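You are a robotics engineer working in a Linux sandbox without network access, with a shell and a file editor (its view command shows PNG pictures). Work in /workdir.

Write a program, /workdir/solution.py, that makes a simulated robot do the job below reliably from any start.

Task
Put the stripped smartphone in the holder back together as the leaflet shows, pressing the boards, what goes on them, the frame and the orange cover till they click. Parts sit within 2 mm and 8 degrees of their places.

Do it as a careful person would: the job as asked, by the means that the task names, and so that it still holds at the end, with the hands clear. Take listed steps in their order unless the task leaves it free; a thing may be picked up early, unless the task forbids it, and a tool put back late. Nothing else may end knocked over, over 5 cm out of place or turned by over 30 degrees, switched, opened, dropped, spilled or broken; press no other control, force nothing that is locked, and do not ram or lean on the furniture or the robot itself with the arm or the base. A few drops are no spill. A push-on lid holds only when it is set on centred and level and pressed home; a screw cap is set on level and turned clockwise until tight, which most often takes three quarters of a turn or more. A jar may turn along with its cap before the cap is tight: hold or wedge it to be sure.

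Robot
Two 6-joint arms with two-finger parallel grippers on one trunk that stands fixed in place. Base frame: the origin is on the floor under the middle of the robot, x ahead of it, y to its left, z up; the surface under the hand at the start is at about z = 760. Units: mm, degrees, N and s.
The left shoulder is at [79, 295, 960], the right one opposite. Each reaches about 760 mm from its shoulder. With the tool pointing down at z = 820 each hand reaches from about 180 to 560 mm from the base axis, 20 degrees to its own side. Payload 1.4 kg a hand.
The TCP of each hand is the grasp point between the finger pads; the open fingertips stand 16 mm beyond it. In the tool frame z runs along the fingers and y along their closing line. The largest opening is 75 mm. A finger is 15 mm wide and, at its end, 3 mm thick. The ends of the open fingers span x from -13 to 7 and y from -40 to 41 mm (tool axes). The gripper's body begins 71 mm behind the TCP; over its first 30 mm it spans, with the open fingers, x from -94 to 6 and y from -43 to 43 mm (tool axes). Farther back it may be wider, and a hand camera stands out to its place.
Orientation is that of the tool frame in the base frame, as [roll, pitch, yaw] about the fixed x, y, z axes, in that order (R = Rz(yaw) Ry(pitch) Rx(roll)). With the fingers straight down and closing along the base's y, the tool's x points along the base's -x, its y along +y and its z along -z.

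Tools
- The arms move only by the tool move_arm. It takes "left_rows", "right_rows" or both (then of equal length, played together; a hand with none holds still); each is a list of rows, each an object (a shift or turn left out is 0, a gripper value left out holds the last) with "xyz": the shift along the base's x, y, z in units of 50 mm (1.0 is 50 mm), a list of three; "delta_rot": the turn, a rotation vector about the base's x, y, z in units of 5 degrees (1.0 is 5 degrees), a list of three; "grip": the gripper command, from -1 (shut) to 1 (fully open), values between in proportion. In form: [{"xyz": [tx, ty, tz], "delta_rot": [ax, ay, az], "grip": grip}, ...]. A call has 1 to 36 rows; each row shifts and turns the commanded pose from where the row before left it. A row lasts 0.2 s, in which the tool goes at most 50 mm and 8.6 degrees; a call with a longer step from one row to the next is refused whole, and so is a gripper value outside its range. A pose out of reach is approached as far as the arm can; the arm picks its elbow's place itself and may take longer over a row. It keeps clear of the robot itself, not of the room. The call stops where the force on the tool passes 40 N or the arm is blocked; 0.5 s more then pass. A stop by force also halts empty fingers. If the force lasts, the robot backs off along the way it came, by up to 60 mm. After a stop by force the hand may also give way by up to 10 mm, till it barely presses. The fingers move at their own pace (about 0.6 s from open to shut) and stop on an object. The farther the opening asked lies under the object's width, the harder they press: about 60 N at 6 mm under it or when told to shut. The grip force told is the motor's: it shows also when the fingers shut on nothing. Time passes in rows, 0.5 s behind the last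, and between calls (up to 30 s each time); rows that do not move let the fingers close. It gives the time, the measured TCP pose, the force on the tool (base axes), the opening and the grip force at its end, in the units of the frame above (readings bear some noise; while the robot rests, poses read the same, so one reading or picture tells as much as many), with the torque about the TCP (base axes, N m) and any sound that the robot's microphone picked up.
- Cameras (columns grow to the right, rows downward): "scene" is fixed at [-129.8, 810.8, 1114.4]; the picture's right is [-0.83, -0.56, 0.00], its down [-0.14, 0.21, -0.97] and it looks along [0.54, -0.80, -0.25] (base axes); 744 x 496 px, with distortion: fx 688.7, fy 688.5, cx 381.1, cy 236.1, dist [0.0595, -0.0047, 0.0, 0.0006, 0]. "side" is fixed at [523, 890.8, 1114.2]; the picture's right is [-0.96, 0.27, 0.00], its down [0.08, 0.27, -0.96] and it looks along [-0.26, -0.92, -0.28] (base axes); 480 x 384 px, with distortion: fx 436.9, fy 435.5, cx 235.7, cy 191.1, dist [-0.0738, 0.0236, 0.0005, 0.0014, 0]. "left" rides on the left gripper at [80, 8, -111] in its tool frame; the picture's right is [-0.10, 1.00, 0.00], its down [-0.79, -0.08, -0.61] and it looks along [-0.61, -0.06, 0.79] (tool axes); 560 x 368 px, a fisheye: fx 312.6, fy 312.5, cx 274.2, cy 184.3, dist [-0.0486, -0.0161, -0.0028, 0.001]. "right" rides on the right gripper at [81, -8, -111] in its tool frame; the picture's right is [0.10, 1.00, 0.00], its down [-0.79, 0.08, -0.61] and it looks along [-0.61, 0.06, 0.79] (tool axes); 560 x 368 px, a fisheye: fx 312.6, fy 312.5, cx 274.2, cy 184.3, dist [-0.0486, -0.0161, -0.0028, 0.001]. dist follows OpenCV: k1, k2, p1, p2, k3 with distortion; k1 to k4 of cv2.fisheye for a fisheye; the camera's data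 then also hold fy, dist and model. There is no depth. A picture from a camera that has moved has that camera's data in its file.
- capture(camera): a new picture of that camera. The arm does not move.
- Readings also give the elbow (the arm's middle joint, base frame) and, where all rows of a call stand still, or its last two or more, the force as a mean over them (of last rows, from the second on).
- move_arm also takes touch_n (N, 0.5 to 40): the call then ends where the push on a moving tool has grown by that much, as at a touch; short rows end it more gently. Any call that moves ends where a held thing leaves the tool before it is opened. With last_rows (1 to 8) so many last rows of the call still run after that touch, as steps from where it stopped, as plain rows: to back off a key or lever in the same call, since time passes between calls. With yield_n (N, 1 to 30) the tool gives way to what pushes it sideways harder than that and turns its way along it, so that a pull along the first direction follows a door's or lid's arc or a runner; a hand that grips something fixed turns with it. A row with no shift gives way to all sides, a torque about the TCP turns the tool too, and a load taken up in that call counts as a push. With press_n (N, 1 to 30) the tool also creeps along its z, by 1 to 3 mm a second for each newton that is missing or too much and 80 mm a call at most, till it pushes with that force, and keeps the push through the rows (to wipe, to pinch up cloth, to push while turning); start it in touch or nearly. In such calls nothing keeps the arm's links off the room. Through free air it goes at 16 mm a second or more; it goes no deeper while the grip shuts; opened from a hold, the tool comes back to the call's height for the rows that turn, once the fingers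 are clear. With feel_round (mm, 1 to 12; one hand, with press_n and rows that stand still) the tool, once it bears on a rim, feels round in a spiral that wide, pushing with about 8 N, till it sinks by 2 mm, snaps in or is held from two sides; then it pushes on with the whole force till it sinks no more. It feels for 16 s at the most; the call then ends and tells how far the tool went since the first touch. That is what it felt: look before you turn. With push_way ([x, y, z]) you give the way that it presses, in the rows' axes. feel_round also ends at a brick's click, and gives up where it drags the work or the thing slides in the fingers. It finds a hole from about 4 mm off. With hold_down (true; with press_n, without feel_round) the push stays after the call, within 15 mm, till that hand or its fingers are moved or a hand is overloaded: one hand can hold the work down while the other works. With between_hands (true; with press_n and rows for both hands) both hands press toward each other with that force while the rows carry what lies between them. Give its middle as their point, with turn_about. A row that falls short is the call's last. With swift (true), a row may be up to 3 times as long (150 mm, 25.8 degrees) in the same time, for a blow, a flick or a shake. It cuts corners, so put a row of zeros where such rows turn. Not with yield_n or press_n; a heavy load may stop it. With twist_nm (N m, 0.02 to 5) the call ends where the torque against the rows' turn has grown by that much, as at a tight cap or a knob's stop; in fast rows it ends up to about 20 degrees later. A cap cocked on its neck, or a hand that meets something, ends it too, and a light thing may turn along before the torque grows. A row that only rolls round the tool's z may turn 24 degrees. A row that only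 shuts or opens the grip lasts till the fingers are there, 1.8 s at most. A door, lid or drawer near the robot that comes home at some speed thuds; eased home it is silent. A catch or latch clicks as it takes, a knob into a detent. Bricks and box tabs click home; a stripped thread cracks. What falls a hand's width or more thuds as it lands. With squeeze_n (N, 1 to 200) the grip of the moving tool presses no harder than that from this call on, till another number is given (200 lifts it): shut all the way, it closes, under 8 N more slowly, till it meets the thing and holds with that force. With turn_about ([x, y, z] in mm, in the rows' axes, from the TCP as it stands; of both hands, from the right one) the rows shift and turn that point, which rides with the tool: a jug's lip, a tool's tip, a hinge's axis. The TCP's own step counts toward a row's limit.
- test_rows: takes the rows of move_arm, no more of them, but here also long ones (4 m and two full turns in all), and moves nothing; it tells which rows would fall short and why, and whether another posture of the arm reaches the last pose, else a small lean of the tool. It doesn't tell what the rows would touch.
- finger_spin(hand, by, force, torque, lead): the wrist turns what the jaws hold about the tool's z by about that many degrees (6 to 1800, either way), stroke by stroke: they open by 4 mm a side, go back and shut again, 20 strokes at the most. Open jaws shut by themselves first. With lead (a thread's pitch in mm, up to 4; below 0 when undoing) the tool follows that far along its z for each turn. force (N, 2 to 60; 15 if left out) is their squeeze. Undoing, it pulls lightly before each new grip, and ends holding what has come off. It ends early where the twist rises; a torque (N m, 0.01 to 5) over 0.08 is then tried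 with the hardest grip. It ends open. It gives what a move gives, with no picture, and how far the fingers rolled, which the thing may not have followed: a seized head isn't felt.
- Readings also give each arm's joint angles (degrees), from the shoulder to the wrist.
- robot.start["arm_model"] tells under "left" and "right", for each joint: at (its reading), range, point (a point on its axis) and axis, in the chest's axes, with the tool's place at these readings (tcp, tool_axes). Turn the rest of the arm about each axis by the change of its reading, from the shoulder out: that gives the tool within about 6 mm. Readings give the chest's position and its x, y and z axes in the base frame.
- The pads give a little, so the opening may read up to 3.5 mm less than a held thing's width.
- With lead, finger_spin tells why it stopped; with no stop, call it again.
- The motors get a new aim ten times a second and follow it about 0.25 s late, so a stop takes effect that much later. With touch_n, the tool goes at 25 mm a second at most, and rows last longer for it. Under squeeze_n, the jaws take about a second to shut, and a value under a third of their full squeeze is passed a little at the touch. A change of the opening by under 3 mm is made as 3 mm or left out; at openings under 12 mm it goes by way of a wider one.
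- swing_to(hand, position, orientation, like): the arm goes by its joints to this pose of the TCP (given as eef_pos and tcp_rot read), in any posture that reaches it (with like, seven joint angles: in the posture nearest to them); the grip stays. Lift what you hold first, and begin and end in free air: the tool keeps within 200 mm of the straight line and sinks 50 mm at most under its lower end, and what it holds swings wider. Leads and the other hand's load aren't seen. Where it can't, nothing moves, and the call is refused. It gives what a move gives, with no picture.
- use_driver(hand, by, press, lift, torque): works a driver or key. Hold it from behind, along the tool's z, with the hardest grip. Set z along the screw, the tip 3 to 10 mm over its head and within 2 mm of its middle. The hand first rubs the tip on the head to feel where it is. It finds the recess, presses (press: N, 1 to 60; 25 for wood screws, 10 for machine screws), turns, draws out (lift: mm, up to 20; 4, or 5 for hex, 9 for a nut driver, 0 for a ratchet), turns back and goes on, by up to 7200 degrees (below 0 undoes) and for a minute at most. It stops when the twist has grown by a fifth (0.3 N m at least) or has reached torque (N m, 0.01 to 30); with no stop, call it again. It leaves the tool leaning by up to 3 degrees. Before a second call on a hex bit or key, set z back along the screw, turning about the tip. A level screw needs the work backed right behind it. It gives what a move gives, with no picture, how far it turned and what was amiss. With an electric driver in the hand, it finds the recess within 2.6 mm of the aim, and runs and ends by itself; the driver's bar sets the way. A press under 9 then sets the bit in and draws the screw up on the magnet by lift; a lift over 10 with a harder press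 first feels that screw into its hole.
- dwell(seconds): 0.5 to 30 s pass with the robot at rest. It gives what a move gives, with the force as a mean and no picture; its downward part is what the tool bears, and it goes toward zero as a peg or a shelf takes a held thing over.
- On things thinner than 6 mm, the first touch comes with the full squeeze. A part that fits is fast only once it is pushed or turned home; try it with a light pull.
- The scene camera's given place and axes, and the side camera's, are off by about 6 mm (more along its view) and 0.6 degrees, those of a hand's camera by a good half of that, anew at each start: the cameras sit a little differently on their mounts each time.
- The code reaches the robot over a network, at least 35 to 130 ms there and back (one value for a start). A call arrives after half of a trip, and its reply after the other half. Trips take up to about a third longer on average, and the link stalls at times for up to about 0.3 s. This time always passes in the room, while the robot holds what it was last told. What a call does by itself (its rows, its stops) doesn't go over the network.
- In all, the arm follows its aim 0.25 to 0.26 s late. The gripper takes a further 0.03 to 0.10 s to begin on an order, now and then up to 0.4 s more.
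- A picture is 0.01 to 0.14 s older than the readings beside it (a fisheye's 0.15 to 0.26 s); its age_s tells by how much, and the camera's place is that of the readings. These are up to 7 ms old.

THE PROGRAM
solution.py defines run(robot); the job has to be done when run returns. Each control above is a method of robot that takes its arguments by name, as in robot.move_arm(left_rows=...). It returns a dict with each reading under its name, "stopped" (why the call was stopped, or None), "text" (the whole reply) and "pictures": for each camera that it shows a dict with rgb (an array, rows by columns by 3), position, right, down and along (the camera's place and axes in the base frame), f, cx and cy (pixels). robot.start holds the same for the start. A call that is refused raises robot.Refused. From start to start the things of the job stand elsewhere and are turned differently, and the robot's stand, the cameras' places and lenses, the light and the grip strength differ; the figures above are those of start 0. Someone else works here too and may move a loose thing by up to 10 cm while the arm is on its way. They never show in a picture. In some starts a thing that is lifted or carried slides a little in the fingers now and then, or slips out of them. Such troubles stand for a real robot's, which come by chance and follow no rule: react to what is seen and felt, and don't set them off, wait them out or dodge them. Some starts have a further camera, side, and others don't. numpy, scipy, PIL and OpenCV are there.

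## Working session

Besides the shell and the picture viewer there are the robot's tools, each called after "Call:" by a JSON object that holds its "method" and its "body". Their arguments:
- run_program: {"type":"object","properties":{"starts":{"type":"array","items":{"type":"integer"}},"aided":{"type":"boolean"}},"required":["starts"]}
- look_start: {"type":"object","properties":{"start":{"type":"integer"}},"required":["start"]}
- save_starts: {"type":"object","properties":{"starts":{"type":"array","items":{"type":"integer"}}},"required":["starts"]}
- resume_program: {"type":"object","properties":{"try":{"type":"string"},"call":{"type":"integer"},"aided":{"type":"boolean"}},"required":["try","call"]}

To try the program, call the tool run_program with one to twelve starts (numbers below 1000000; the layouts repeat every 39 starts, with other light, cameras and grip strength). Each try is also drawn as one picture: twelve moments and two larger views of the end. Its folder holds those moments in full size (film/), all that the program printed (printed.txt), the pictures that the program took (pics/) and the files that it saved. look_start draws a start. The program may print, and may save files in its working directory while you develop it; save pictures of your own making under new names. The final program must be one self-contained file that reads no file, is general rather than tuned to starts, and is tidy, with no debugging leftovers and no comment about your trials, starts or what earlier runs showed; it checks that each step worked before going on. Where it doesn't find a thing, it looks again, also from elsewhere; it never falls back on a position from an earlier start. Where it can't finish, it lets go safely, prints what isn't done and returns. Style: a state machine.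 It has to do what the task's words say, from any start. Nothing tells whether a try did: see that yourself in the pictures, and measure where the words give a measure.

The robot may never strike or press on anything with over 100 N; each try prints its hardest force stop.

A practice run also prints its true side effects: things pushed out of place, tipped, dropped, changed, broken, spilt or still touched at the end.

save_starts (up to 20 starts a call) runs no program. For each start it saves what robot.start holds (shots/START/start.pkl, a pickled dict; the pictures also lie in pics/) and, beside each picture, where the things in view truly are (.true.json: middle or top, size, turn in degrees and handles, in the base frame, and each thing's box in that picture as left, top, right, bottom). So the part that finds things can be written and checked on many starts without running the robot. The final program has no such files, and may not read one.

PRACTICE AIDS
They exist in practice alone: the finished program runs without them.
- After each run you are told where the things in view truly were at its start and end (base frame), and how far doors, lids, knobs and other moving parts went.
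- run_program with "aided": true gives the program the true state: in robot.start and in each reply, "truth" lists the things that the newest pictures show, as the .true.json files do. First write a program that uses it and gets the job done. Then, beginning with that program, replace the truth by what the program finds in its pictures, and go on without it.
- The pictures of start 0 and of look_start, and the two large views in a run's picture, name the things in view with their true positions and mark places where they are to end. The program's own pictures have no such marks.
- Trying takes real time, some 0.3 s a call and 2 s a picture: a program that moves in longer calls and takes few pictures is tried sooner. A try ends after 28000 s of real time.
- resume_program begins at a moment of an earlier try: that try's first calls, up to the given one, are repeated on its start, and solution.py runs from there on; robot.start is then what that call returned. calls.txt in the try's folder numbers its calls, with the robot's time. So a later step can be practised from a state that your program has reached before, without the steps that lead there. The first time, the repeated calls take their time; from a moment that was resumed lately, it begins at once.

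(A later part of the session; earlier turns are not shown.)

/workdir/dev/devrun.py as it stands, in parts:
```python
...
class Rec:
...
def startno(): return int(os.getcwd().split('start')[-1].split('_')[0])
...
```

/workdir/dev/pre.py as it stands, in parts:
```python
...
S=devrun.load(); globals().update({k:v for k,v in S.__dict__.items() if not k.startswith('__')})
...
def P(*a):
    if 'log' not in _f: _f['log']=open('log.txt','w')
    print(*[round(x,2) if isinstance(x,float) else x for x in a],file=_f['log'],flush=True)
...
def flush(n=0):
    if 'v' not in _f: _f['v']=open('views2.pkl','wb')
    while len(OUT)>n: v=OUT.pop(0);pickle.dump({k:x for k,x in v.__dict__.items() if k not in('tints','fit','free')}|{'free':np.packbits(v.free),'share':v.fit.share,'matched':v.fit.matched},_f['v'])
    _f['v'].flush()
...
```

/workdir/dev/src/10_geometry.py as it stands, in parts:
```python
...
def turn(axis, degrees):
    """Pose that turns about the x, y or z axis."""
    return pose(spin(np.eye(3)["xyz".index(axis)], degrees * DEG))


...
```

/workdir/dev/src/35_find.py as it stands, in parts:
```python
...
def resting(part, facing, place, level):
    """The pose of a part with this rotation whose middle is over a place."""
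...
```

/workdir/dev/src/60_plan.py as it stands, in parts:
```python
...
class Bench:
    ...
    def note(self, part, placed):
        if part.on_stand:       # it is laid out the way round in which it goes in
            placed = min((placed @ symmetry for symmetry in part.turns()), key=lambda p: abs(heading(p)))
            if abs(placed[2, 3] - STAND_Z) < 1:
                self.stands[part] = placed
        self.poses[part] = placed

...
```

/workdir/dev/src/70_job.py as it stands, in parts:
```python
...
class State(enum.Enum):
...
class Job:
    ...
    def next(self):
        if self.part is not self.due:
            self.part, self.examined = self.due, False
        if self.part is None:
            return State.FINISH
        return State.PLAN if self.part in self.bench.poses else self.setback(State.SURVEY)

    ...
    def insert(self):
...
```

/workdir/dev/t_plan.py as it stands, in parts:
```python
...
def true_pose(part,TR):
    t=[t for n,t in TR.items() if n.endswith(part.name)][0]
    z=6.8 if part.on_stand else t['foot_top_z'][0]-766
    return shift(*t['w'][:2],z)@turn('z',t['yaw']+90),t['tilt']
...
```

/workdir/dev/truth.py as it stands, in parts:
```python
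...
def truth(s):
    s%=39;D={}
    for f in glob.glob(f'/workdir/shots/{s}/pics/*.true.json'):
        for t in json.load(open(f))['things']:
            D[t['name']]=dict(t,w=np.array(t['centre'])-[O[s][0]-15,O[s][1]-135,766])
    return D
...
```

```bash
cd /workdir/dev/src; cat 70_job.py
```

```text
# ---------------------------------------------------------------- the job

class State(enum.Enum):
    CALIBRATE, SURVEY, NEXT, EXAMINE, PLAN, PICK, LAY_DOWN, INSERT, CHECK, PRESS, RECOVER, FINISH, DONE = range(13)


SQUEEZE = 45
DRAG_LOAD = 4.0
MOST_SETBACKS = 12
SURVEY_STOPS = (((-90, 0, 0, 0), (-70, 110, 0, -10), (-70, 250, 15, -10), (-150, 260, 0, -15), (-150, 100, -20, -15),
                 (-40, 30, -30, 20)),
                ((-150, 20, 20, -10), (-20, 80, -45, 0), (10, 190, -20, 5), (-20, 310, 20, 0), (-130, 330, 30, -10),
                 (-160, 180, 0, -20)))      # the left hand's x, y, bearing and lean


class Job:
    """The state machine: each state is a method that returns the next one."""

    def __init__(self, robot):
        self.robot, self.bench = robot, Bench()
        self.arms = [Arm(robot, name) for name in ("left", "right")]
        self.planners, self.setbacks = {}, Counter()
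        self.part = self.hold = None
        self.held = None        # the part's pose in the hand
        self.examined = False       # whether the part's lie has been seen from near by
        self.lost_at = None     # where to look first for a part whose place is unknown
        self.shunned = []
        self.surveys = 0
        self.views = []

    def run(self):
        state = State.CALIBRATE
        while state is not State.DONE:
            log(f"== {state.name} {self.part and self.part.name} t {self.robot.t} cpu {time.process_time():.0f}")  # dev
            try:
                state = getattr(self, state.name.lower())()
            except (Trouble, self.robot.Refused) as trouble:
                log("TROUBLE", trouble, self.arm.reply["stopped"])  # dev
                state = self.setback(State.RECOVER) if state is not State.FINISH else State.DONE
        left = [part.name for part in self.bench.parts if part not in self.bench.seated]
        print("Not done: " + ", ".join(left) if left else "The phone is assembled.")

    def setback(self, then):
        self.setbacks[self.part] += 1
        return then if self.setbacks[self.part] <= MOST_SETBACKS else State.FINISH

    @property
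    def planner(self):
        if self.part not in self.planners:
            self.planners[self.part] = Planner(self.bench, self.arms, self.part)
        return self.planners[self.part]

    @property
    def due(self):
        return next((part for part in self.bench.parts if part not in self.bench.seated), None)

    # -- looking

    def use(self, arm):
        if arm is not self.arm:
            self.arm.park()
        self.arm = arm
        return arm

    def look(self):
        cargo = [apply(self.held, self.part.corners)] if self.arm.gripped else []
        view = self.arm.locate(self.arm.capture(), BENCH_EDGES, cargo)
        keep(view, self)  # dev
        return view

    def look_round(self, point, views, count, along=None):
        """Adds pictures of a point from other sides, if asked from along a line, till there are so many."""
        def cost(option):
            effort, arm, _, sight = option
            nearest = max((sight @ unit(view.eye - point) for view in views), default=0)
            askew = 0 if along is None else max(0, 0.5 - abs(sight @ along))
            return effort + 3 * (arm is not self.arm) + 0.15 * max(0, 38 - math.acos(min(nearest, 1)) / DEG) + 12 * askew

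        while len(views) < count:
            options = viewpoints(self.arms, point, 31 if over_holder(point, 45) else 14)
            if not options:
                raise Trouble("there is nowhere to look from")
            _, arm, q, _ = min(options, key=cost)
            self.use(arm).travel(q, FULL_OPENING)
            views = views + [self.look()]
        return views

    def others(self, parts):
        return [KNOB_CORNERS] + [silhouette(part, placed) for part, placed in self.bench.poses.items() if part not in parts]

    def spot(self, views, expected, reach):
        """The part's pose, if it lies as expected and within reach of there."""
        part, middle = self.part, apply(expected, self.part.middle)
        if over_holder(middle):
            nudges = [(x, y, 0) for x, y in itertools.product((-2, 0, 2), repeat=2)]
            fit = best_fit(views, part, expected, certainty((2, 2, 0.4), (2, 2, 5)), nudges)
            log("  spot on holder", fit.share, fit.resemblance, tw(inverse(expected) @ fit.pose))  # dev
            return fit.pose if fit.share > 0.3 else None
        plans = plans_about(views, part, middle, reach, self.others([part]))
        swings = np.linspace(-1, 1, 5) * min(16, 2 * reach)
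        find = plans and search(plans, part, middle, reach, swings, expected, apply(expected, part.corners)[:, 2].min())
        log("  spot", find and find.score, find and tw(inverse(expected) @ find.pose))  # dev
        return fit_lying(views, part, find.pose) if find and find.score > 0.6 else None

    def fit_held(self, views, spread):
        """Refines the part's pose in the fingers, where it may have slid by about so much."""
        axis = self.hold.grasp.grip.axis
        mm, degrees = np.array([spread, spread, 0.25]), np.array([0.6, 0.6, 0.8])
        mm[axis], degrees[axis] = 0.3, 1.5
        nudges = np.outer((0, -1, 1, -2, 2) if spread > 1 else (0,), spread * np.eye(3)[1 - axis])
        fit = best_fit([self.arm.inside(view) for view in views], self.part, self.held, certainty(mm, degrees), nudges)
        log(f"  held share {fit.share:.2f} like {fit.resemblance:.2f}", tw(inverse(self.held) @ fit.pose))  # dev
        self.held = fit.pose
        views[-1].part = views[-1].hand @ self.held  # dev
        return fit

    def tour(self, arm, stops):
        """Pictures over an arm's side of the bench, with the fingers at several openings."""
        views = []
        for x, y, bearing, lean in stops:
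            postures = (arm.reach(hand_pose((x, y * arm.side, 100), bearing * arm.side, lean + more)) for more in (0, 10, 20, 30))
            q = next((q for q in postures if q is not None), None)
            if q is not None:
                self.use(arm).travel(q, (70, 20, 45)[len(views) % 3])
                views.append(arm.capture())
        return views

    # -- states: finding things

    def calibrate(self):
        """Finds the mat, and learns how each hand and its camera truly stand."""
        pictures = self.robot.start["pictures"]
        height = min(apply(arm.reading, TIP)[2] for arm in self.arms) * 0 + 766
        mat = find_mat([View(picture) for picture in pictures.values()], height)
        for arm in self.arms[::-1]:
            arm.base = inverse(mat)
            arm.park()
        for arm in self.arms:
            views = self.tour(arm, SURVEY_STOPS[0])
            arm.find_mount(views)
            self.views += [arm.locate(view, BENCH_EDGES) for view in views]
        for view in self.views: keep(view, self)  # dev
        return State.SURVEY

    def survey(self):
        """Looks for all loose parts over the whole bench."""
        bench = self.bench
        if self.surveys:
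            self.views = [arm.locate(view, BENCH_EDGES) for arm in sorted(self.arms, key=lambda arm: arm is not self.arm)
                          for view in self.tour(arm, SURVEY_STOPS[self.surveys % 2])]
            for view in self.views: keep(view, self)  # dev
        self.surveys += 1
        loose = [part for part in bench.parts if part not in bench.seated]
        found = take_stock(self.views, loose, [HOLDER_CORNERS] + self.others(loose), self.shunned)
        for part in loose:
            if part in found:
                log(f"  found {part.name} {found[part].score:.2f} {found[part].level}", tw(found[part].pose))  # dev
                bench.note(part, found[part].pose)
        self.lost_at, self.examined = None, False
        return State.NEXT

    def next(self):
        if self.part is not self.due:
            self.part, self.examined = self.due, False
        if self.part is None:
            return State.FINISH
        return State.PLAN if self.part in self.bench.poses else self.setback(State.SURVEY)

    def examine(self):
        """Looks at the part from near by, or for it round where it was last."""
        part, bench = self.part, self.bench
        point = apply(bench.poses[part], part.middle) if part in bench.poses else self.lost_at
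        views = self.look_round(point, [], 2)
        find = take_stock(views, [part], self.others([part]), self.shunned).get(part)
        bench.poses.pop(part, None)
        if not find:
            return self.setback(State.SURVEY)
        placed = fit_lying(views, part, find.pose)
        log(f"  examined {find.score:.2f} {find.level}", tw(placed))  # dev
        middle = apply(placed, part.middle)
        self.examined = np.linalg.norm(middle - point) < 30
        if self.examined and part.jack and quarter_turns(placed) == 0:
            while not jack_end(views, part, placed) and len(views) < 5:
                views = self.look_round(middle, views, len(views) + 1, placed[:3, 1])
                placed = fit_lying(views, part, placed)
            log("  jack", jack_end(views, part, placed), len(views))  # dev
            placed = placed @ turn("z", 180 * (jack_end(views, part, placed) < 0))
        views[-1].part = placed  # dev
        bench.note(part, placed)
        return State.PLAN if self.examined else self.setback(State.PLAN)

    def plan(self):
        """Chooses the next move of the part or, if it is hemmed in, of a neighbour."""
        part, bench = self.part, self.bench
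        placed = bench.poses[part]
        if not self.examined and (part.jack or placed[2, 2] < math.cos(1.5 * DEG)):
            return State.EXAMINE
        self.hold = self.planner.next_move(aside=part is not self.due)
        if self.hold:
            log("  hold", self.hold.kind, round(self.hold.cost, 1), self.hold.grasp.grip.middle, self.hold.settled is not None and tw(self.hold.settled))  # dev
            return State.PICK
        gaps = {other: gap_to(apply(placed, part.skirt), [(there, other.blocks)]) + 5 * self.setbacks[other]
                for other, there in bench.poses.items() if other is not part and other not in bench.seated}
        if part is self.due and min(gaps.values(), default=math.inf) < 20:
            self.setbacks[part] += 1
            self.part, self.examined = min(gaps, key=gaps.get), False
            return self.setback(State.PLAN)
        return self.setback(State.EXAMINE if part is self.due else State.NEXT)

    # -- states: moving things

    def pick(self):
        part, hold = self.part, self.hold
        arm, grasp, placed = self.use(hold.arm), hold.grasp, hold.turned
        arm.travel(arm.joints_for(shift(z=HOVER) @ placed @ grasp.hand), hold.opening)
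        views = [self.look()]
        placed = self.spot(views, placed, 8)
        if placed is None:
            return self.setback(State.EXAMINE)
        self.bench.poses[part] = placed
        if self.planner.pick_cost(hold, placed)[0] == math.inf:
            return self.setback(State.PLAN)
        top = apply(placed, part.corners)[:, 2].max()
        rise = top + 2.5 - apply(placed @ grasp.hand, tip_corners(hold.opening))[:, 2].min()
        arm.servo(shift(z=rise) @ placed @ grasp.hand, (1.5, 1.5, 2), 1.5)
        views.append(self.look())
        placed = self.spot(views[-1:], placed, 2)
        if placed is None:
            return self.setback(State.RECOVER)
        views[-1].part = placed  # dev
        there = arm.servo(placed @ grasp.hand, (1.2, 1.2, 0.45), 1.2)
        log("  at grasp", there, arm.count, tw(inverse(placed @ grasp.hand) @ arm.hand), arm.q / DEG)  # dev
        self.held = inverse(grasp.hand)
        self.held[[0, 2], 3] = (inverse(arm.hand) @ placed)[[0, 2], 3]
        arm.clicked = False
        arm.grip(0, SQUEEZE)
        log("  shut", arm.opening - grasp.grip.width)  # dev
        if not -3.6 < arm.opening - grasp.grip.width < 1.2:
            arm.grip(hold.opening, 10)
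            self.planner.blame(hold)
            return self.setback(State.RECOVER)
        arm.gripped = arm.opening
        del self.bench.poses[part]
        arm.lift(HOVER)
        self.fit_held([self.look()], 1.2)
        return State.INSERT if hold.laid is None else State.LAY_DOWN

    def let_go(self, spare):
        """Eases off, opens by a little and rises; gives the part's pose as it was let go."""
        arm, width = self.arm, self.hold.grasp.grip.width
        arm.bear([-1.5 * UP], self.held[:3, 3])
        placed = arm.hand @ self.held
        arm.grip(min(width + spare, FULL_OPENING), 10)
        log("  opened", arm.opening - width)  # dev
        arm.lift(18)
        return placed

    def lay_down(self):
        part, hold, arm = self.part, self.hold, self.arm
        if hold.laid is None:
            self.hold = hold = self.planner.lay_down([replace(hold, cost=0.0)])
            if hold is None:
                raise Trouble("there is no room to lay the part down")
        hand = hold.laid @ hold.grasp.hand
        arm.travel(arm.joints_for(shift(z=HOVER) @ hand))
        self.look()
        arm.servo(shift(z=6) @ hand, (3, 3, 2), 2)
        arm.land(apply(arm.hand @ self.held, part.corners)[:, 2].min())
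        middle = apply(self.let_go(hold.opening - hold.grasp.grip.width), part.middle)
        self.bench.poses[part] = resting(part, hold.settled, middle, 0.0)
        self.examined = hold.grasp.laying is None or abs(hold.grasp.lean) < 45
        return State.NEXT

    def land_corner(self, corner, wanted, accept):
        """Sets a point of the held part down over its seat; gives by how much it is off, if that is accepted."""
        part, arm, goal = self.part, self.arm, self.bench.seat(self.part)
        bias = np.zeros(2)
        arm.servo(shift(z=part.rim + 4.5) @ goal @ wanted @ inverse(self.held), (1.5, 1.5, 2), 1.2, apply(self.held, corner))
        self.views = self.views[-1:] + [self.look()]
        self.fit_held(self.views, 1.2)
        for _ in range(3):
            point = apply(self.held, corner)
            arm.servo(goal @ shift(*bias, part.rim + 1.6) @ wanted @ inverse(self.held), (0.7, 0.7, 1.1),
                      np.clip(30 / part.radius, 0.35, 1), point)
            hover = apply(inverse(goal) @ arm.hand, point) - apply(wanted, corner)  # dev
            arm.land(apply(inverse(goal) @ arm.hand, point)[2], point)
            view = self.look()
            placed = view.part = inverse(goal) @ view.hand @ self.held
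            miss = apply(placed, corner) - apply(wanted, corner)
            view.part = goal @ placed  # dev
            log("  landed", arm.count, hover, "->", miss, f"yaw {heading(placed):.1f}")  # dev
            if accept(miss[:2], heading(placed)):
                return miss[:2]
            bias -= 0.5 * np.clip(miss[:2], -2, 2)
            arm.lift(part.rim + 2.5 - miss[2])
        return None

    def drag(self, point, way, room, first):
        """Draws a point of the hand along x and y in turn, this far to a wall each; tells whether the walls held it."""
        arm, axes = self.arm, self.bench.seat(self.part)[:3, :3]
        start, pull = apply(arm.hand, point), np.array([0, 0, -DRAG_LOAD])
        arm.bear([axes @ pull], point)
        for axis in (first, 1 - first):
            arrived = False
            trace = []  # dev
            for force in (2.2, 3.2, 4.2, 5.2, 6.2):
                pull[axis] = way[axis] * force
                arm.bear([axes @ pull], point)
                beyond = way * (axes.T @ (apply(arm.hand, point) - start))[:2] - room
                trace.append(beyond[axis])  # dev
                if beyond.max() > 5 or beyond.min() < -room.max() - 4:
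                    log("  slid", axis, np.array(trace), beyond)  # dev
                    return False
                if arrived:
                    break
                arrived = beyond[axis] > -0.3
            log("  dragged", axis, np.array(trace))  # dev
            pull[axis] = way[axis] * 2.0
        arm.bear([axes @ pull], point)
        return True

    def seek(self, way, first):
        """One try at getting the held part into its seat; tells whether it seems to be in."""
        part, arm, goal = self.part, self.arm, self.bench.seat(self.part)
        inward, short = way * part.guide.value, np.abs(shortfall(part))
        if part.guide is Guide.NOTHING:
            return self.land_corner(np.zeros(3), np.eye(4), lambda miss, yaw: np.abs(miss).max() < 0.9
                                    and abs(yaw) * DEG * part.radius < 0.7) is not None
        corner = np.array([*way * part.half, 0])
        miss = self.land_corner(corner, entry(part, way), lambda miss, _: np.all((inward * miss < short - 0.6) & (inward * miss > -2.6)))
        point = apply(self.held, corner)
        if miss is None or not self.drag(point, inward, short - inward * miss, first):
            return False
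        view = self.look()
        view.part = view.hand @ self.held  # dev
        off = (apply(inverse(goal) @ view.hand, point) - corner) * [*inward, 1]
        log("  cornered", way, off, f"yaw {heading(inverse(goal) @ view.hand @ self.held):.1f}")  # dev
        if off[:2].min() < -1.5 or off[:2].max() > 2.2:
            return False
        if part.clicks or not part.small:
            level = pose(goal[:3, :3], apply(arm.hand, point) - goal[:3, :3] @ corner - 0.5 * UP) @ inverse(self.held)
            stops = arm.line(level, point)
            arm.bear([goal[:3, :3] @ [*2.5 * inward, -7]] * len(stops), point, stops)
            arm.bear([-7 * UP, -10 * UP], self.held[:3, 3])
            view = self.look()
            view.part = view.hand @ self.held  # dev
            off = to_twist(inverse(goal) @ view.hand @ self.held)
            log("  level", tw(inverse(goal) @ view.hand @ self.held))  # dev
            return arm.clicked or np.abs(off[:2]).max() < 2.0
        return True

    def push_home(self, point):
        """Presses ever harder till it clicks."""
        for forces in ((10, 14, 18, 21, 24), (27, 30, 33)):
            if not self.arm.clicked:
                self.arm.bear([-force * UP for force in forces], point)
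                log("  pressed", self.arm.force, self.arm.clicked, apply(self.arm.hand, point) - self.bench.seat(self.part)[:3, 3])  # dev

    def insert(self):
        part, hold, arm, goal = self.part, self.hold, self.arm, self.bench.seat(self.part)
        arm.travel(arm.joints_for(shift(z=part.rim + 10) @ goal @ hold.grasp.hand))
        self.views = [self.look()]
        log("  q", arm.q / DEG)  # dev
        for attempt in range(5):
            first = attempt % 2 if part.guide is Guide.POCKET else 0
            if self.seek(hold.ways[attempt % len(hold.ways)], first) or arm.clicked:
                if part.clicks:
                    self.push_home(self.held[:3, 3])
                if arm.clicked or not part.clicks or attempt:
                    self.bench.poses[part] = self.let_go(2.5)
                    return State.CHECK
            arm.lift(part.rim + 5)
        self.planner.blame(hold)
        return self.setback(State.LAY_DOWN)

    def check(self):
        """Sees how the part lies after it was let go over its seat."""
        part, arm, goal = self.part, self.arm, self.bench.seat(self.part)
        if not arm.clicked or DEV_CHECK:  # dev
         if True:  # dev
            arm.grip(min(self.hold.grasp.grip.width + 40, FULL_OPENING), SQUEEZE)
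            self.views = self.look_round(apply(goal, part.middle), [self.look()], 2)
            nudges = [(x, y, 0) for x, y in itertools.product((-2, 0, 2), repeat=2)] + [(0, 0, 2)]
            fit = best_fit(self.views, part, goal, certainty(1.5, 6), nudges)
            off = np.abs(to_twist(inverse(goal) @ fit.pose))
            log(f"  check share {fit.share:.2f} like {fit.resemblance:.2f}", tw(inverse(goal) @ fit.pose))  # dev
            for view in self.views: view.part = fit.pose  # dev
            self.bench.poses[part] = fit.pose
            if arm.clicked: pass  # dev
            elif part.clicks and off[:2].max() < 1.8 and self.setbacks[part] % 2 == 0:
                return State.PRESS
            elif part.clicks or off[:2].max() > 1.6 or off[2] > 1.2 or off[3:5].max() > 7 * DEG:
                self.examined = True
                self.planner.blame(self.hold)
                return self.setback(State.PLAN if fit.share > 0.35 else State.EXAMINE)
        self.bench.poses[part] = goal
        self.bench.seated.append(part)
        return State.NEXT

    def press(self):
        """Presses the part home with the fingertips."""
        part = self.part
        option = self.planner.press_pose(self.bench.seat(part))
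        if option:
            arm, hand, point = option
            self.use(arm).travel(arm.joints_for(shift(z=8) @ hand), part.press_opening)
            self.look()
            arm.servo(shift(z=3.5) @ hand, (1, 1, 1.2), 1, point)
            arm.clicked = False
            arm.land(apply(arm.hand, point)[2] - apply(hand, point)[2], point)
            self.push_home(point)
            arm.lift(18)
        return State.CHECK if self.arm.clicked else self.setback(State.CHECK)

    def recover(self):
        """Gets the hand free after something went wrong."""
        part, arm = self.part, self.arm
        if arm.gripped and arm.clicked:
            self.let_go(2.5)
            return State.CHECK
        if part and part not in self.bench.poses:
            self.lost_at = apply(arm.hand, TIP) * [1, 1, 0]
        if apply(arm.hand, TIP)[2] < 45:
            arm.lift(15)
        if arm.gripped:
            self.planner.blame(self.hold)
            self.hold = replace(self.hold, laid=None)
            return State.LAY_DOWN
        return State.EXAMINE if part else State.CALIBRATE

    def finish(self):
        """Lets go of whatever is held, low over the bench, and clears the hands away."""
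        arm = self.arm
        if arm.gripped:
            self.lay_down()
        arm.park()
        return State.DONE


def run(robot):
    Job(robot).run()
```

```bash
cd /workdir/dev; cat truth.py t_plan.py t_stock.py over.py zoom.py
```

```text
import json,glob,numpy as np
from cam import O
def truth(s):
    s%=39;D={}
    for f in glob.glob(f'/workdir/shots/{s}/pics/*.true.json'):
        for t in json.load(open(f))['things']:
            D[t['name']]=dict(t,w=np.array(t['centre'])-[O[s][0]-15,O[s][1]-135,766])
    return D
if __name__=='__main__':
    TT=[truth(s) for s in range(39)]
    for n in TT[0]:
        W=np.array([t[n]['w'] for t in TT]);B=np.array([t[n]['centre'] for t in TT])
        if W[:,0].std()<1: continue
        d=np.minimum(np.hypot(B[:,0]-60,B[:,1]-300),np.hypot(B[:,0]-60,B[:,1]+300))
        print(n,'x',W[:,0].min(),W[:,0].max(),'y',W[:,1].min(),W[:,1].max(),'reach',np.sort(d)[[0,-3,-2,-1]].round())
        print('    odd',[(s,*t[n]['w'].astype(int).tolist(),int(t[n]['yaw']),t[n]['tilt']) for s,t in enumerate(TT) if t[n]['tilt'] or t[n]['w'][2]<2])
        print('    far',[(s,*t[n]['w'][:2].astype(int).tolist()) for s,t in enumerate(TT) if t[n]['w'][0]>40 and abs(t[n]['w'][1])<240])
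    def corners(t):
        a=np.radians(t['yaw']);R=np.array([[np.cos(a),-np.sin(a)],[np.sin(a),np.cos(a)]]);u=np.linspace(-.5,.5,41)
        p=np.vstack([np.c_[u,u*0+k] for k in(-.5,.5)]+[np.c_[u*0+k,u] for k in(-.5,.5)])*t['size'][:2]
        return p@R.T+t['w'][:2]
    G=[]
    for s,t in enumerate(TT):
        t=dict(t,holder=dict(yaw=0,size=[80,177],w=np.zeros(3)));N=list(t);C={n:corners(t[n]) for n in N}
        for i,a in enumerate(N):
            for b in N[:i]:
                d=np.linalg.norm(C[a][:,None]-C[b][None],axis=2).min()
                if d<6: G.append((round(float(d),1),s,a[:6],b[:6]))
    print(sorted(G))
from pre import *
from cam import O
def true_pose(part,TR):
    t=[t for n,t in TR.items() if n.endswith(part.name)][0]
    z=6.8 if part.on_stand else t['foot_top_z'][0]-766
    return shift(*t['w'][:2],z)@turn('z',t['yaw']+90),t['tilt']
def stub(s):
    st=pickle.load(open(f'/workdir/shots/{s}/start.pkl','rb'))
    arms=[Arm(devrun.Stub(st),n) for n in('left','right')]
    for a in arms:a.base=inverse(shift(O[s][0]-15,O[s][1]-135,766))
    b=Bench();TR=truth(s)
    for p in b.parts:
        q,tilt=true_pose(p,TR)
        if tilt>60: q=resting(p,q@turn('x',90 if tilt<130 else 180),q[:2,3],q[2,3])
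        elif tilt>2: q=resting(p,q,q[:2,3],None)
        b.note(p,q)
    return arms,b
d=lambda h:h and (*h.kind,round(float(h.cost),1),h.opening)+(() if h.laid is None else('->',*h.settled[:2,3].round().tolist(),round(heading(h.settled)),quarter_turns(h.settled)))
if __name__=='__main__':
  for s in map(int,sys.argv[1:]):
    arms,b=stub(s);print('start',s,O[s]);T=time.time()
    for p in b.parts:
        t=time.time();pl=Planner(b,arms,p);out=[]
        for k in range(5):
            h=pl.next_move();out.append(d(h))
            if not h or h.laid is None: break
            b.note(p,h.settled)
        if len(out)>1 or not h or h.cost>3: print(f'  {p.name:18}',len(pl.holds),*out,round(time.time()-t,1))
        b.poses[p]=b.seat(p)
    print('  time',round(time.time()-T))
from pre import *
from t_plan import true_pose
import glob
def old(run):
    out=[]
    for d in pickle.load(open(f'/workdir/runs/{run}/views.pkl','rb')):
        v=View.__new__(View);d.pop('tints',0);v.__dict__.update(d)
        if v.tag[1]=='survey': out.append(v)
    return out
def report(run,V):
    s=int(run.split('start')[1]);TR=truth(s);parts=make_parts();t=time.process_time()
    F=take_stock(V,parts,[HOLDER_CORNERS,KNOB_CORNERS],[]);out=[];lo=9
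    for p in parts:
        q,tilt=true_pose(p,TR);c=[t for n,t in TR.items() if n.endswith(p.name)][0]['w']
        if p not in F: out.append(f'MISSING {p.name} {c} tilt {tilt}');continue
        f=F[p];m=apply(f.pose,p.middle);e=np.linalg.norm((m-c)[:2]);n=180 if p.jack else 360/p.symmetry;dy=(heading(f.pose)-heading(q)+n/2)%n-n/2;ft=np.degrees(np.arccos(min(1,f.pose[2,2])));lo=min(lo,f.score)
        if e>3 or (abs(dy)>10 and p.symmetry<12 and tilt<50) or abs(ft-tilt)>3 or abs(m[2]-c[2])>2.5 or f.score<1.1 or tilt>15: out.append(f'{"WRONG " if e>8 else ""}{p.name} {c} e {e:.1f} dz {m[2]-c[2]:.1f} dy {dy:.0f} tilt {ft:.0f}/{tilt} sc {f.score:.2f}')
    print(run,len(V),f'cpu {time.process_time()-t:.0f} low {lo:.2f}',*out,sep='\n    ' if len(out)>1 else ' ',flush=True)
if __name__=='__main__':
    for pat in sys.argv[1:]:
      for r in sorted(glob.glob('../runs/'+pat)):
        run=r.split('/')[-1]
        report(run,old(run) if run<'022' else [v for v in loadviews(run) if v.tag[1] is None][:12])
"""over.py RUN partprefix [max]: overlays of fitted part edges on the kept views"""
from pre import *
from mont import mont
def loadviews(run):
    out=[]
    for d in pickle.load(open(f'/workdir/runs/{run}/views.pkl','rb')):
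        v=View.__new__(View);v.__dict__.update(d);out.append(v)
    return out
def draw(v,part,p,k=5,half=None,edges=None,plain=False):
    c=v.pixels(apply(p,part.middle));half=half or int(max(30,part.radius*2.6))
    M=np.array([[k,0,k*(half-c[0])],[0,k,k*(half-c[1])]],float)
    im=cv2.warpAffine(v.rgb,M,(2*half*k,2*half*k),flags=cv2.INTER_CUBIC);im=np.clip(im*1.3,0,255).astype(np.uint8)
    if not plain:
        E=part.edges_from(apply(inverse(p),v.camera[:3,3]));px=v.pixels(apply(p,E[:,:3]));ok=v.shows(px)
        sight=unit(apply(inverse(p),v.camera[:3,3])-E[:,:3]);ok&=((sight*E[:,12:15]).sum(1)>.03)|((sight*E[:,15:18]).sum(1)>.03)
        for u in px[ok]@M[:,:2].T+M[:,2]: cv2.circle(im,tuple(int(round(x)) for x in u),1,(0,255,0),-1)
    return im[::-1,::-1].copy()
if __name__=='__main__':
    ims=[]
    for run in sys.argv[1].split(','):
        part=[p for p in make_parts() if p.name.startswith(sys.argv[2])][0]
        V=[v for v in loadviews(run) if v.tag[1]==part.name and hasattr(v,'part')]
        idx=eval(sys.argv[3]) if len(sys.argv)>3 else range(len(V))
        ims+=[draw(V[i],part,V[i].part,5 if part.radius<20 else 2) for i in idx]
    mont(ims,max(1,1800//ims[0].shape[1]))
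"""zoom.py RUN n1 n2 ... : crops round the fingertips of program pictures (by call number; a-b ranges); -f full pictures"""
import sys,glob,cv2,numpy as np
from mont import mont
full='-f' in sys.argv; A=[a for a in sys.argv[1:] if a!='-f']
run=A[0];F=sorted(glob.glob(f'/workdir/runs/{run}/pics/*.png'),key=lambda f:int(f.split('/')[-1].split('_')[0]));ims=[]
N=[int(f.split('/')[-1].split('_')[0]) for f in F]
for k in A[1:]:
  a,b=(list(map(int,k.split('-')))*2)[:2]
  for f,n in zip(F,N):
    if not a<=n<=b: continue
    im=cv2.imread(f)[::-1,::-1].copy()
    if not full: im=cv2.resize(im[70:280,150:430],None,fx=2,fy=2,interpolation=cv2.INTER_CUBIC)
    cv2.putText(im,f.split('/')[-1][:-4],(5,20),0,.6,(0,255,255),2);ims.append(im)
mont(ims,3,rgb=False)
```

```bash
cd /workdir; cat > dev/aid.py <<'EOF'
"""dev: Job with a chosen subset of parts and true poses in place of the first survey"""
from pre import *
from t_plan import true_pose
import traceback
class Aided(Job):
    only=None;cheat=True;limit=2400
    @property
    def due(s):
        if s.robot.t>s.limit: return None
        return next((p for p in s.bench.parts if p not in s.bench.seated and (s.only is None or p.name.split()[0] in s.only)),None)
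    def survey(s):
        if s.surveys or not s.cheat: return Job.survey(s)
        s.surveys=1;TR=truth(devrun.startno())
        for p in s.bench.parts:
            q,tilt=true_pose(p,TR)
            if tilt>60: q=resting(p,q@turn('x',90 if tilt<130 else 180),q[:2,3],q[2,3])
            elif tilt>2: q=resting(p,q,q[:2,3],None)
            s.bench.note(p,q)
        return State.NEXT
def go(robot,**kw):
    job=Aided(devrun.Rec(robot));job.__dict__.update(kw)
    try: job.run()
    except Exception: P(traceback.format_exc());print('CRASH',traceback.format_exc()[-300:])
    P('END t',job.robot.t,'cpu',time.process_time(),'setbacks',{p and p.name:n for p,n in job.setbacks.items() if n});flush()
EOF
cat > solution.py <<'EOF'
import sys; sys.path.insert(0,'/workdir/dev')
import aid
def run(robot):
    aid.S.DEV_CHECK=True
    aid.go(robot,only=['headphone','charging'],limit=400)
EOF
python3 -c "
import sys;sys.path.insert(0,'dev')
import aid;print('ok')"
```

```text
ok
```

Call:
{"method": "run_program", "body": {"starts": [43,49]}}

```text
start 43: the program ran to its end; ended at 249 s after 183 calls; force stops 0; side effects: none; picture: runs/022_start43/film.png
truly, at the start (base frame, mm): earpiece middle [239.0, -95.0, 769.0], turned 141.0 degrees; selfie camera middle [259.0, 274.0, 769.0], turned -8.0 degrees; headphone module middle [242.0, 89.0, 769.0], turned 87.0 degrees; vibration motor middle [347.0, -72.0, 769.0], turned 177.0 degrees; slim battery middle [242.0, -5.0, 769.0], turned 69.0 degrees; logic board middle [425.0, 225.0, 776.0], turned -90.0 degrees; charging board middle [440.0, -45.0, 776.0], turned -90.0 degrees; main camera middle [298.0, -102.0, 769.0], turned 30.0 degrees; wide camera middle [329.0, 406.0, 769.0], turned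 25.0 degrees; shield can middle [260.0, 225.0, 775.0], turned -90.0 degrees; sim reader middle [260.0, 105.0, 775.0], turned -90.0 degrees; loudspeaker middle [332.0, 226.0, 769.0], turned -19.0 degrees; link strip middle [389.0, -254.0, 763.0], turned -15.0 degrees; connector clip middle [313.0, 15.0, 775.0], turned -90.0 degrees; mid frame middle [282.0, 339.0, 771.0], turned 14.0 degrees; rear cover middle [424.0, -132.0, 771.0], turned 8.0 degrees
truly, at the end (base frame, mm): earpiece middle [239.0, -95.0, 769.0], turned 141.0 degrees; selfie camera middle [259.0, 274.0, 769.0], turned -8.0 degrees; headphone module middle [427.0, 148.0, 788.0], turned 90.0 degrees; vibration motor middle [347.0, -72.0, 769.0], turned 177.0 degrees; slim battery middle [242.0, -5.0, 769.0], turned 69.0 degrees; logic board middle [425.0, 225.0, 776.0], turned -90.0 degrees; charging board middle [404.0, 36.0, 788.0], turned -90.0 degrees; main camera middle [298.0, -102.0, 769.0], turned 30.0 degrees; wide camera middle [329.0, 406.0, 769.0], turned 25.0 degrees; shield can middle [260.0, 225.0, 775.0], turned -90.0 degrees; sim reader middle [260.0, 105.0, 775.0], turned -90.0 degrees; loudspeaker middle [332.0, 226.0, 769.0], turned -19.0 degrees; link strip middle [389.0, -254.0, 763.0], turned -15.0 degrees; connector clip middle [313.0, 15.0, 775.0], turned -90.0 degrees; mid frame middle [282.0, 339.0, 771.0], turned 14.0 degrees; rear cover middle [424.0, -132.0, 771.0], turned 8.0 degrees
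Not done: selfie camera, earpiece, vibration motor, logic board, sim reader, shield can, wide camera, main camera, loudspeaker, battery, link strip, connector clip, mid frame, rear cover

start 49: the program ran to its end; ended at 161 s after 116 calls; force stops 0; side effects: none; picture: runs/022_start49/film.png
truly, at the start (base frame, mm): earpiece middle [468.0, 273.0, 769.0], turned -139.0 degrees; selfie camera middle [352.0, 0.0, 769.0], turned 159.0 degrees; headphone module middle [402.0, 139.0, 769.0], turned -16.0 degrees; vibration motor middle [309.0, 100.0, 769.0], turned 55.0 degrees; slim battery middle [285.0, -214.0, 769.0], turned -70.0 degrees; logic board middle [475.0, 125.0, 776.0], turned -90.0 degrees; charging board middle [490.0, -145.0, 776.0], turned -90.0 degrees; main camera middle [276.0, 123.0, 769.0], turned 68.0 degrees; wide camera middle [461.0, 168.0, 769.0], turned 142.0 degrees; shield can middle [310.0, 125.0, 775.0], turned -90.0 degrees; sim reader middle [310.0, 5.0, 775.0], turned -90.0 degrees; loudspeaker middle [518.0, 118.0, 769.0], turned -83.0 degrees; link strip middle [380.0, -283.0, 769.0], turned -86.0 degrees; connector clip middle [363.0, -85.0, 775.0], turned -90.0 degrees; mid frame middle [352.0, 263.0, 771.0], turned 158.0 degrees; rear cover middle [450.0, -255.0, 771.0], turned -90.0 degrees
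truly, at the end (base frame, mm): earpiece middle [468.0, 273.0, 769.0], turned -139.0 degrees; selfie camera middle [352.0, 0.0, 769.0], turned 159.0 degrees; headphone module middle [477.0, 48.0, 788.0], turned 90.0 degrees; vibration motor middle [309.0, 100.0, 769.0], turned 55.0 degrees; slim battery middle [285.0, -214.0, 769.0], turned -70.0 degrees; logic board middle [475.0, 125.0, 776.0], turned -90.0 degrees; charging board middle [454.0, -64.0, 788.0], turned -90.0 degrees; main camera middle [276.0, 123.0, 769.0], turned 68.0 degrees; wide camera middle [461.0, 168.0, 769.0], turned 142.0 degrees; shield can middle [310.0, 125.0, 775.0], turned -90.0 degrees; sim reader middle [310.0, 5.0, 775.0], turned -90.0 degrees; loudspeaker middle [518.0, 118.0, 769.0], turned -83.0 degrees; link strip middle [380.0, -283.0, 769.0], turned -86.0 degrees; connector clip middle [363.0, -85.0, 775.0], turned -90.0 degrees; mid frame middle [352.0, 263.0, 771.0], turned 158.0 degrees; rear cover middle [450.0, -255.0, 771.0], turned -90.0 degrees
Not done: selfie camera, earpiece, vibration motor, logic board, sim reader, shield can, wide camera, main camera, loudspeaker, battery, link strip, connector clip, mid frame, rear cover
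```

```bash
cd /workdir; cat runs/022_start43/log.txt; cat runs/022_start49/log.txt
```

```text
== CALIBRATE None t 0 cpu 1
== SURVEY None t 38.2 cpu 4
== NEXT None t 38.2 cpu 4
== PLAN headphone module t 38.2 cpu 4
== EXAMINE headphone module t 38.2 cpu 4
  examined 2.06 0.0 [-167.88   -1.51   -0.     -0.     -0.     -2.75]
  jack 1 2
== PLAN headphone module t 45.5 cpu 5
  hold ('left', 1, 0, 0) -4.7 (0, 0) False
== PICK headphone module t 45.5 cpu 6
  spot 2.25 [-0.23 -0.99 -0.    0.    0.    0.  ]
  spot 1.71 [ 0.01 -0.28 -0.    0.    0.    0.  ]
  at grasp True 2 [-0.22 -0.41 -0.09 -0.09 -0.08  0.08] [ 45.    23.17 124.38  31.6   90.26  42.18]
  shut -1.2
  held share 0.71 like 0.39 [-0.15  0.01 -0.03 -0.01 -0.03  0.12]
== INSERT headphone module t 65.7 cpu 7
  q [20.97 42.56 83.14 53.17 90.56 21.83]
  held share 0.68 like 0.34 [-0.11  0.03 -0.01 -0.    0.49  0.28]
  landed 0 [0.17 0.46 4.73] -> [-0.08  0.43  2.12] yaw -0.1
  dragged 0 [0.29 2.05]
  dragged 1 [0.85 1.96]
  cornered [1. 1.] [ 0.25 -0.82  2.01] yaw 0.1
  opened 2.9
== CHECK headphone module t 86.9 cpu 7
  check share 0.88 like 0.83 [ 0.47 -1.24  1.32 -9.25 -0.51  0.67]
== PLAN headphone module t 92.9 cpu 8
  hold ('left', 0, 90, -1) -12.9 (0, 0) [-110.  -40.    0.   -0.    0.  -60.]
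== PICK headphone module t 92.9 cpu 9
  spot on holder 0.9 0.87 [ 0.01  0.08 -0.    0.06 -0.05  0.2 ]
  spot on holder 0.77 0.76 [ 0.03 -0.05  0.01 -0.13  0.01 -0.85]
  at grasp True 4 [-0.71  0.09 -0.06 -0.05 -0.05  0.14] [ 10.28  33.   108.27  34.61  75.71 101.26]
  shut -1.1
  held share 0.68 like 0.50 [-0.   -1.2  -0.05  0.02  0.05 -0.17]
== LAY_DOWN headphone module t 113.4 cpu 10
  opened 10.0
== NEXT headphone module t 125.3 cpu 10
== PLAN headphone module t 125.3 cpu 10
  hold ('left', 0, -90, 0) -6.3 (0, 0) False
== PICK headphone module t 125.3 cpu 10
  spot 2.66 [-0.38 -0.1  -0.    0.   -0.   -2.24]
  spot 2.3 [ 0.   -0.    0.   -0.   -0.    3.44]
  at grasp True 7 [ 0.27 -0.27  0.39  0.18  0.01 -0.2 ] [ 54.6   27.68 117.35  33.89  90.3  -95.72]
  shut -1.1
  held share 0.83 like 0.45 [ 0.    0.21 -0.01  0.47  0.    0.01]
== INSERT headphone module t 147.1 cpu 10
  q [ 28.93  38.5   89.99  50.2   90.75 -60.91]
  held share 0.83 like 0.44 [ 0.    0.1  -0.02  0.81  0.01  0.03]
  landed 1 [0.44 0.69 4.72] -> [-0.64  1.25  0.45] yaw -0.5
  dragged 0 [0.93 2.57]
  dragged 1 [0.64 2.01]
  cornered [1. 1.] [ 0.79 -0.67 -0.29] yaw -0.5
  opened 3.0
== CHECK headphone module t 166.2 cpu 11
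  check share 0.89 like 0.83 [ 0.6   0.12  0.22 -0.91 -1.74 -1.02]
== NEXT headphone module t 171.7 cpu 11
== PLAN charging board t 171.7 cpu 11
  hold ('right', 1, 0, 1) -3.8 (6.75, -7.9) False
== PICK charging board t 171.7 cpu 13
  spot 1.75 [ 0.    0.75 -0.    0.    0.    2.24]
  spot 1.38 [ 0.   -0.    0.   -0.   -0.   -2.28]
  at grasp True 2 [ 0.8   0.5  -0.11 -0.02  0.22 -0.27] [31.36 52.05 71.33 49.18 94.5  30.99]
  shut -1.2
  held share 0.67 like 0.61 [-0.59  0.24  0.03  0.61  0.02 -0.11]
== INSERT charging board t 194.0 cpu 13
  q [41.18 55.   58.91 59.2  95.8  40.52]
  held share 0.67 like 0.57 [ 0.03 -0.12  0.02  0.35  0.06 -0.47]
  landed 1 [0.65 0.35 3.85] -> [ 1.2  -0.3   0.44] yaw 0.1
  dragged 0 [2.31 2.79]
  dragged 1 [0.58 1.08]
  cornered [ 1. -1.] [ 0.99 -1.91  0.64] yaw -0.1
  held share 0.68 like 0.57 [-0.04  0.01  0.06  0.1  -0.07 -0.11]
  landed 6 [0.32 0.37 3.73] -> [-0.65 -0.51  0.69] yaw 0.0
  dragged 1 [1.11 3.52]
  dragged 0 [2.14 3.8 ]
  cornered [-1. -1.] [0.79 0.55 0.02] yaw 0.1
  level [-0.67 -0.66  0.49  0.76  0.02 -0.29]
  pressed [-3.2 -1.5 21.7] True [-1.9  -1.82 -4.38]
  opened 2.5
== CHECK charging board t 238.2 cpu 14
  check share 0.59 like 0.63 [-0.2  -0.62  0.14  0.06 -2.33 -0.63]
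== NEXT charging board t 244.2 cpu 15
== FINISH None t 244.2 cpu 15
END t 249.0 cpu 14.55 setbacks {'headphone module': 1}
== CALIBRATE None t 0 cpu 1
== SURVEY None t 37.3 cpu 4
== NEXT None t 37.3 cpu 4
== PLAN headphone module t 37.3 cpu 4
== EXAMINE headphone module t 37.3 cpu 4
  examined 2.33 0.0 [-57.76 149.8    0.01   0.    -0.    74.15]
  jack -1 2
== PLAN headphone module t 44.7 cpu 5
  hold ('left', 0, 90, -2) -4.4 (0, 0) False
== PICK headphone module t 44.7 cpu 6
  spot 2.73 [ 0.75 -0.08  0.    0.    0.    0.  ]
  spot 2.18 [ 0.67  0.19  0.   -0.    0.    0.56]
  at grasp True 8 [-0.14 -0.88 -0.45  0.17 -0.13  0.01] [23.73 59.43 64.54 71.71 88.7  11.34]
  shut -1.0
  held share 0.65 like 0.34 [-0.   -0.12 -0.02 -0.44  0.01 -0.04]
== INSERT headphone module t 73.4 cpu 6
  q [ 22.03  46.67  79.7   48.84  77.41 115.53]
  held share 0.47 like 0.37 [-0.   -0.12  0.02 -0.52 -0.01  0.05]
  landed 4 [ 0.23 -0.48  4.09] -> [-0.34  1.   -0.88] yaw -0.3
  dragged 0 [1.74 2.26]
  dragged 1 [1.93 4.01]
  cornered [1. 1.] [ 0.33  0.39 -1.75] yaw -0.1
  opened 3.1
== CHECK headphone module t 100.5 cpu 7
  check share 0.67 like 0.78 [ 0.05  0.02  0.25  0.7  -1.17  0.66]
== NEXT headphone module t 106.1 cpu 7
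== PLAN charging board t 106.1 cpu 7
  hold ('right', 0, -90, 0) -4.1 (6.75, -7.9) False
== PICK charging board t 106.1 cpu 9
  spot 2.07 [ 0.  0. -0.  0.  0.  0.]
  spot 2.01 [ 0. -0.  0. -0. -0. -2.]
  at grasp True 2 [-0.1  -0.59 -0.06  0.29 -0.07 -0.35] [ 13.2   50.5   75.81  55.7   90.2  101.82]
  shut 0.8
  held share 0.65 like 0.66 [ 0.79 -0.62  0.05  0.81 -0.23 -0.78]
== INSERT charging board t 126.0 cpu 9
  q [ 24.35  46.52  77.51  57.83  90.08 113.2 ]
  held share 0.68 like 0.67 [ 0.01 -0.11 -0.08 -0.06 -0.43  0.12]
  landed 2 [0.25 0.15 3.65] -> [-1.5  -0.08 -0.34] yaw 0.2
  dragged 0 [-1.74 -1.28  3.49  3.95]
  dragged 1 [0.15 0.88]
  cornered [1. 1.] [ 0.43 -0.65 -0.29] yaw -0.1
  level [ 0.45 -0.39  0.04 -0.65 -0.1   0.06]
  pressed [-1.5 -0.7 21.7] True [-2.01 -4.41 -4.6 ]
  opened 2.4
== CHECK charging board t 151.1 cpu 10
  check share 0.72 like 0.78 [-0.63 -0.12 -0.2   0.82  1.55  0.05]
== NEXT charging board t 157.0 cpu 10
== FINISH None t 157.0 cpu 10
END t 161.1 cpu 10.08 setbacks {}
```

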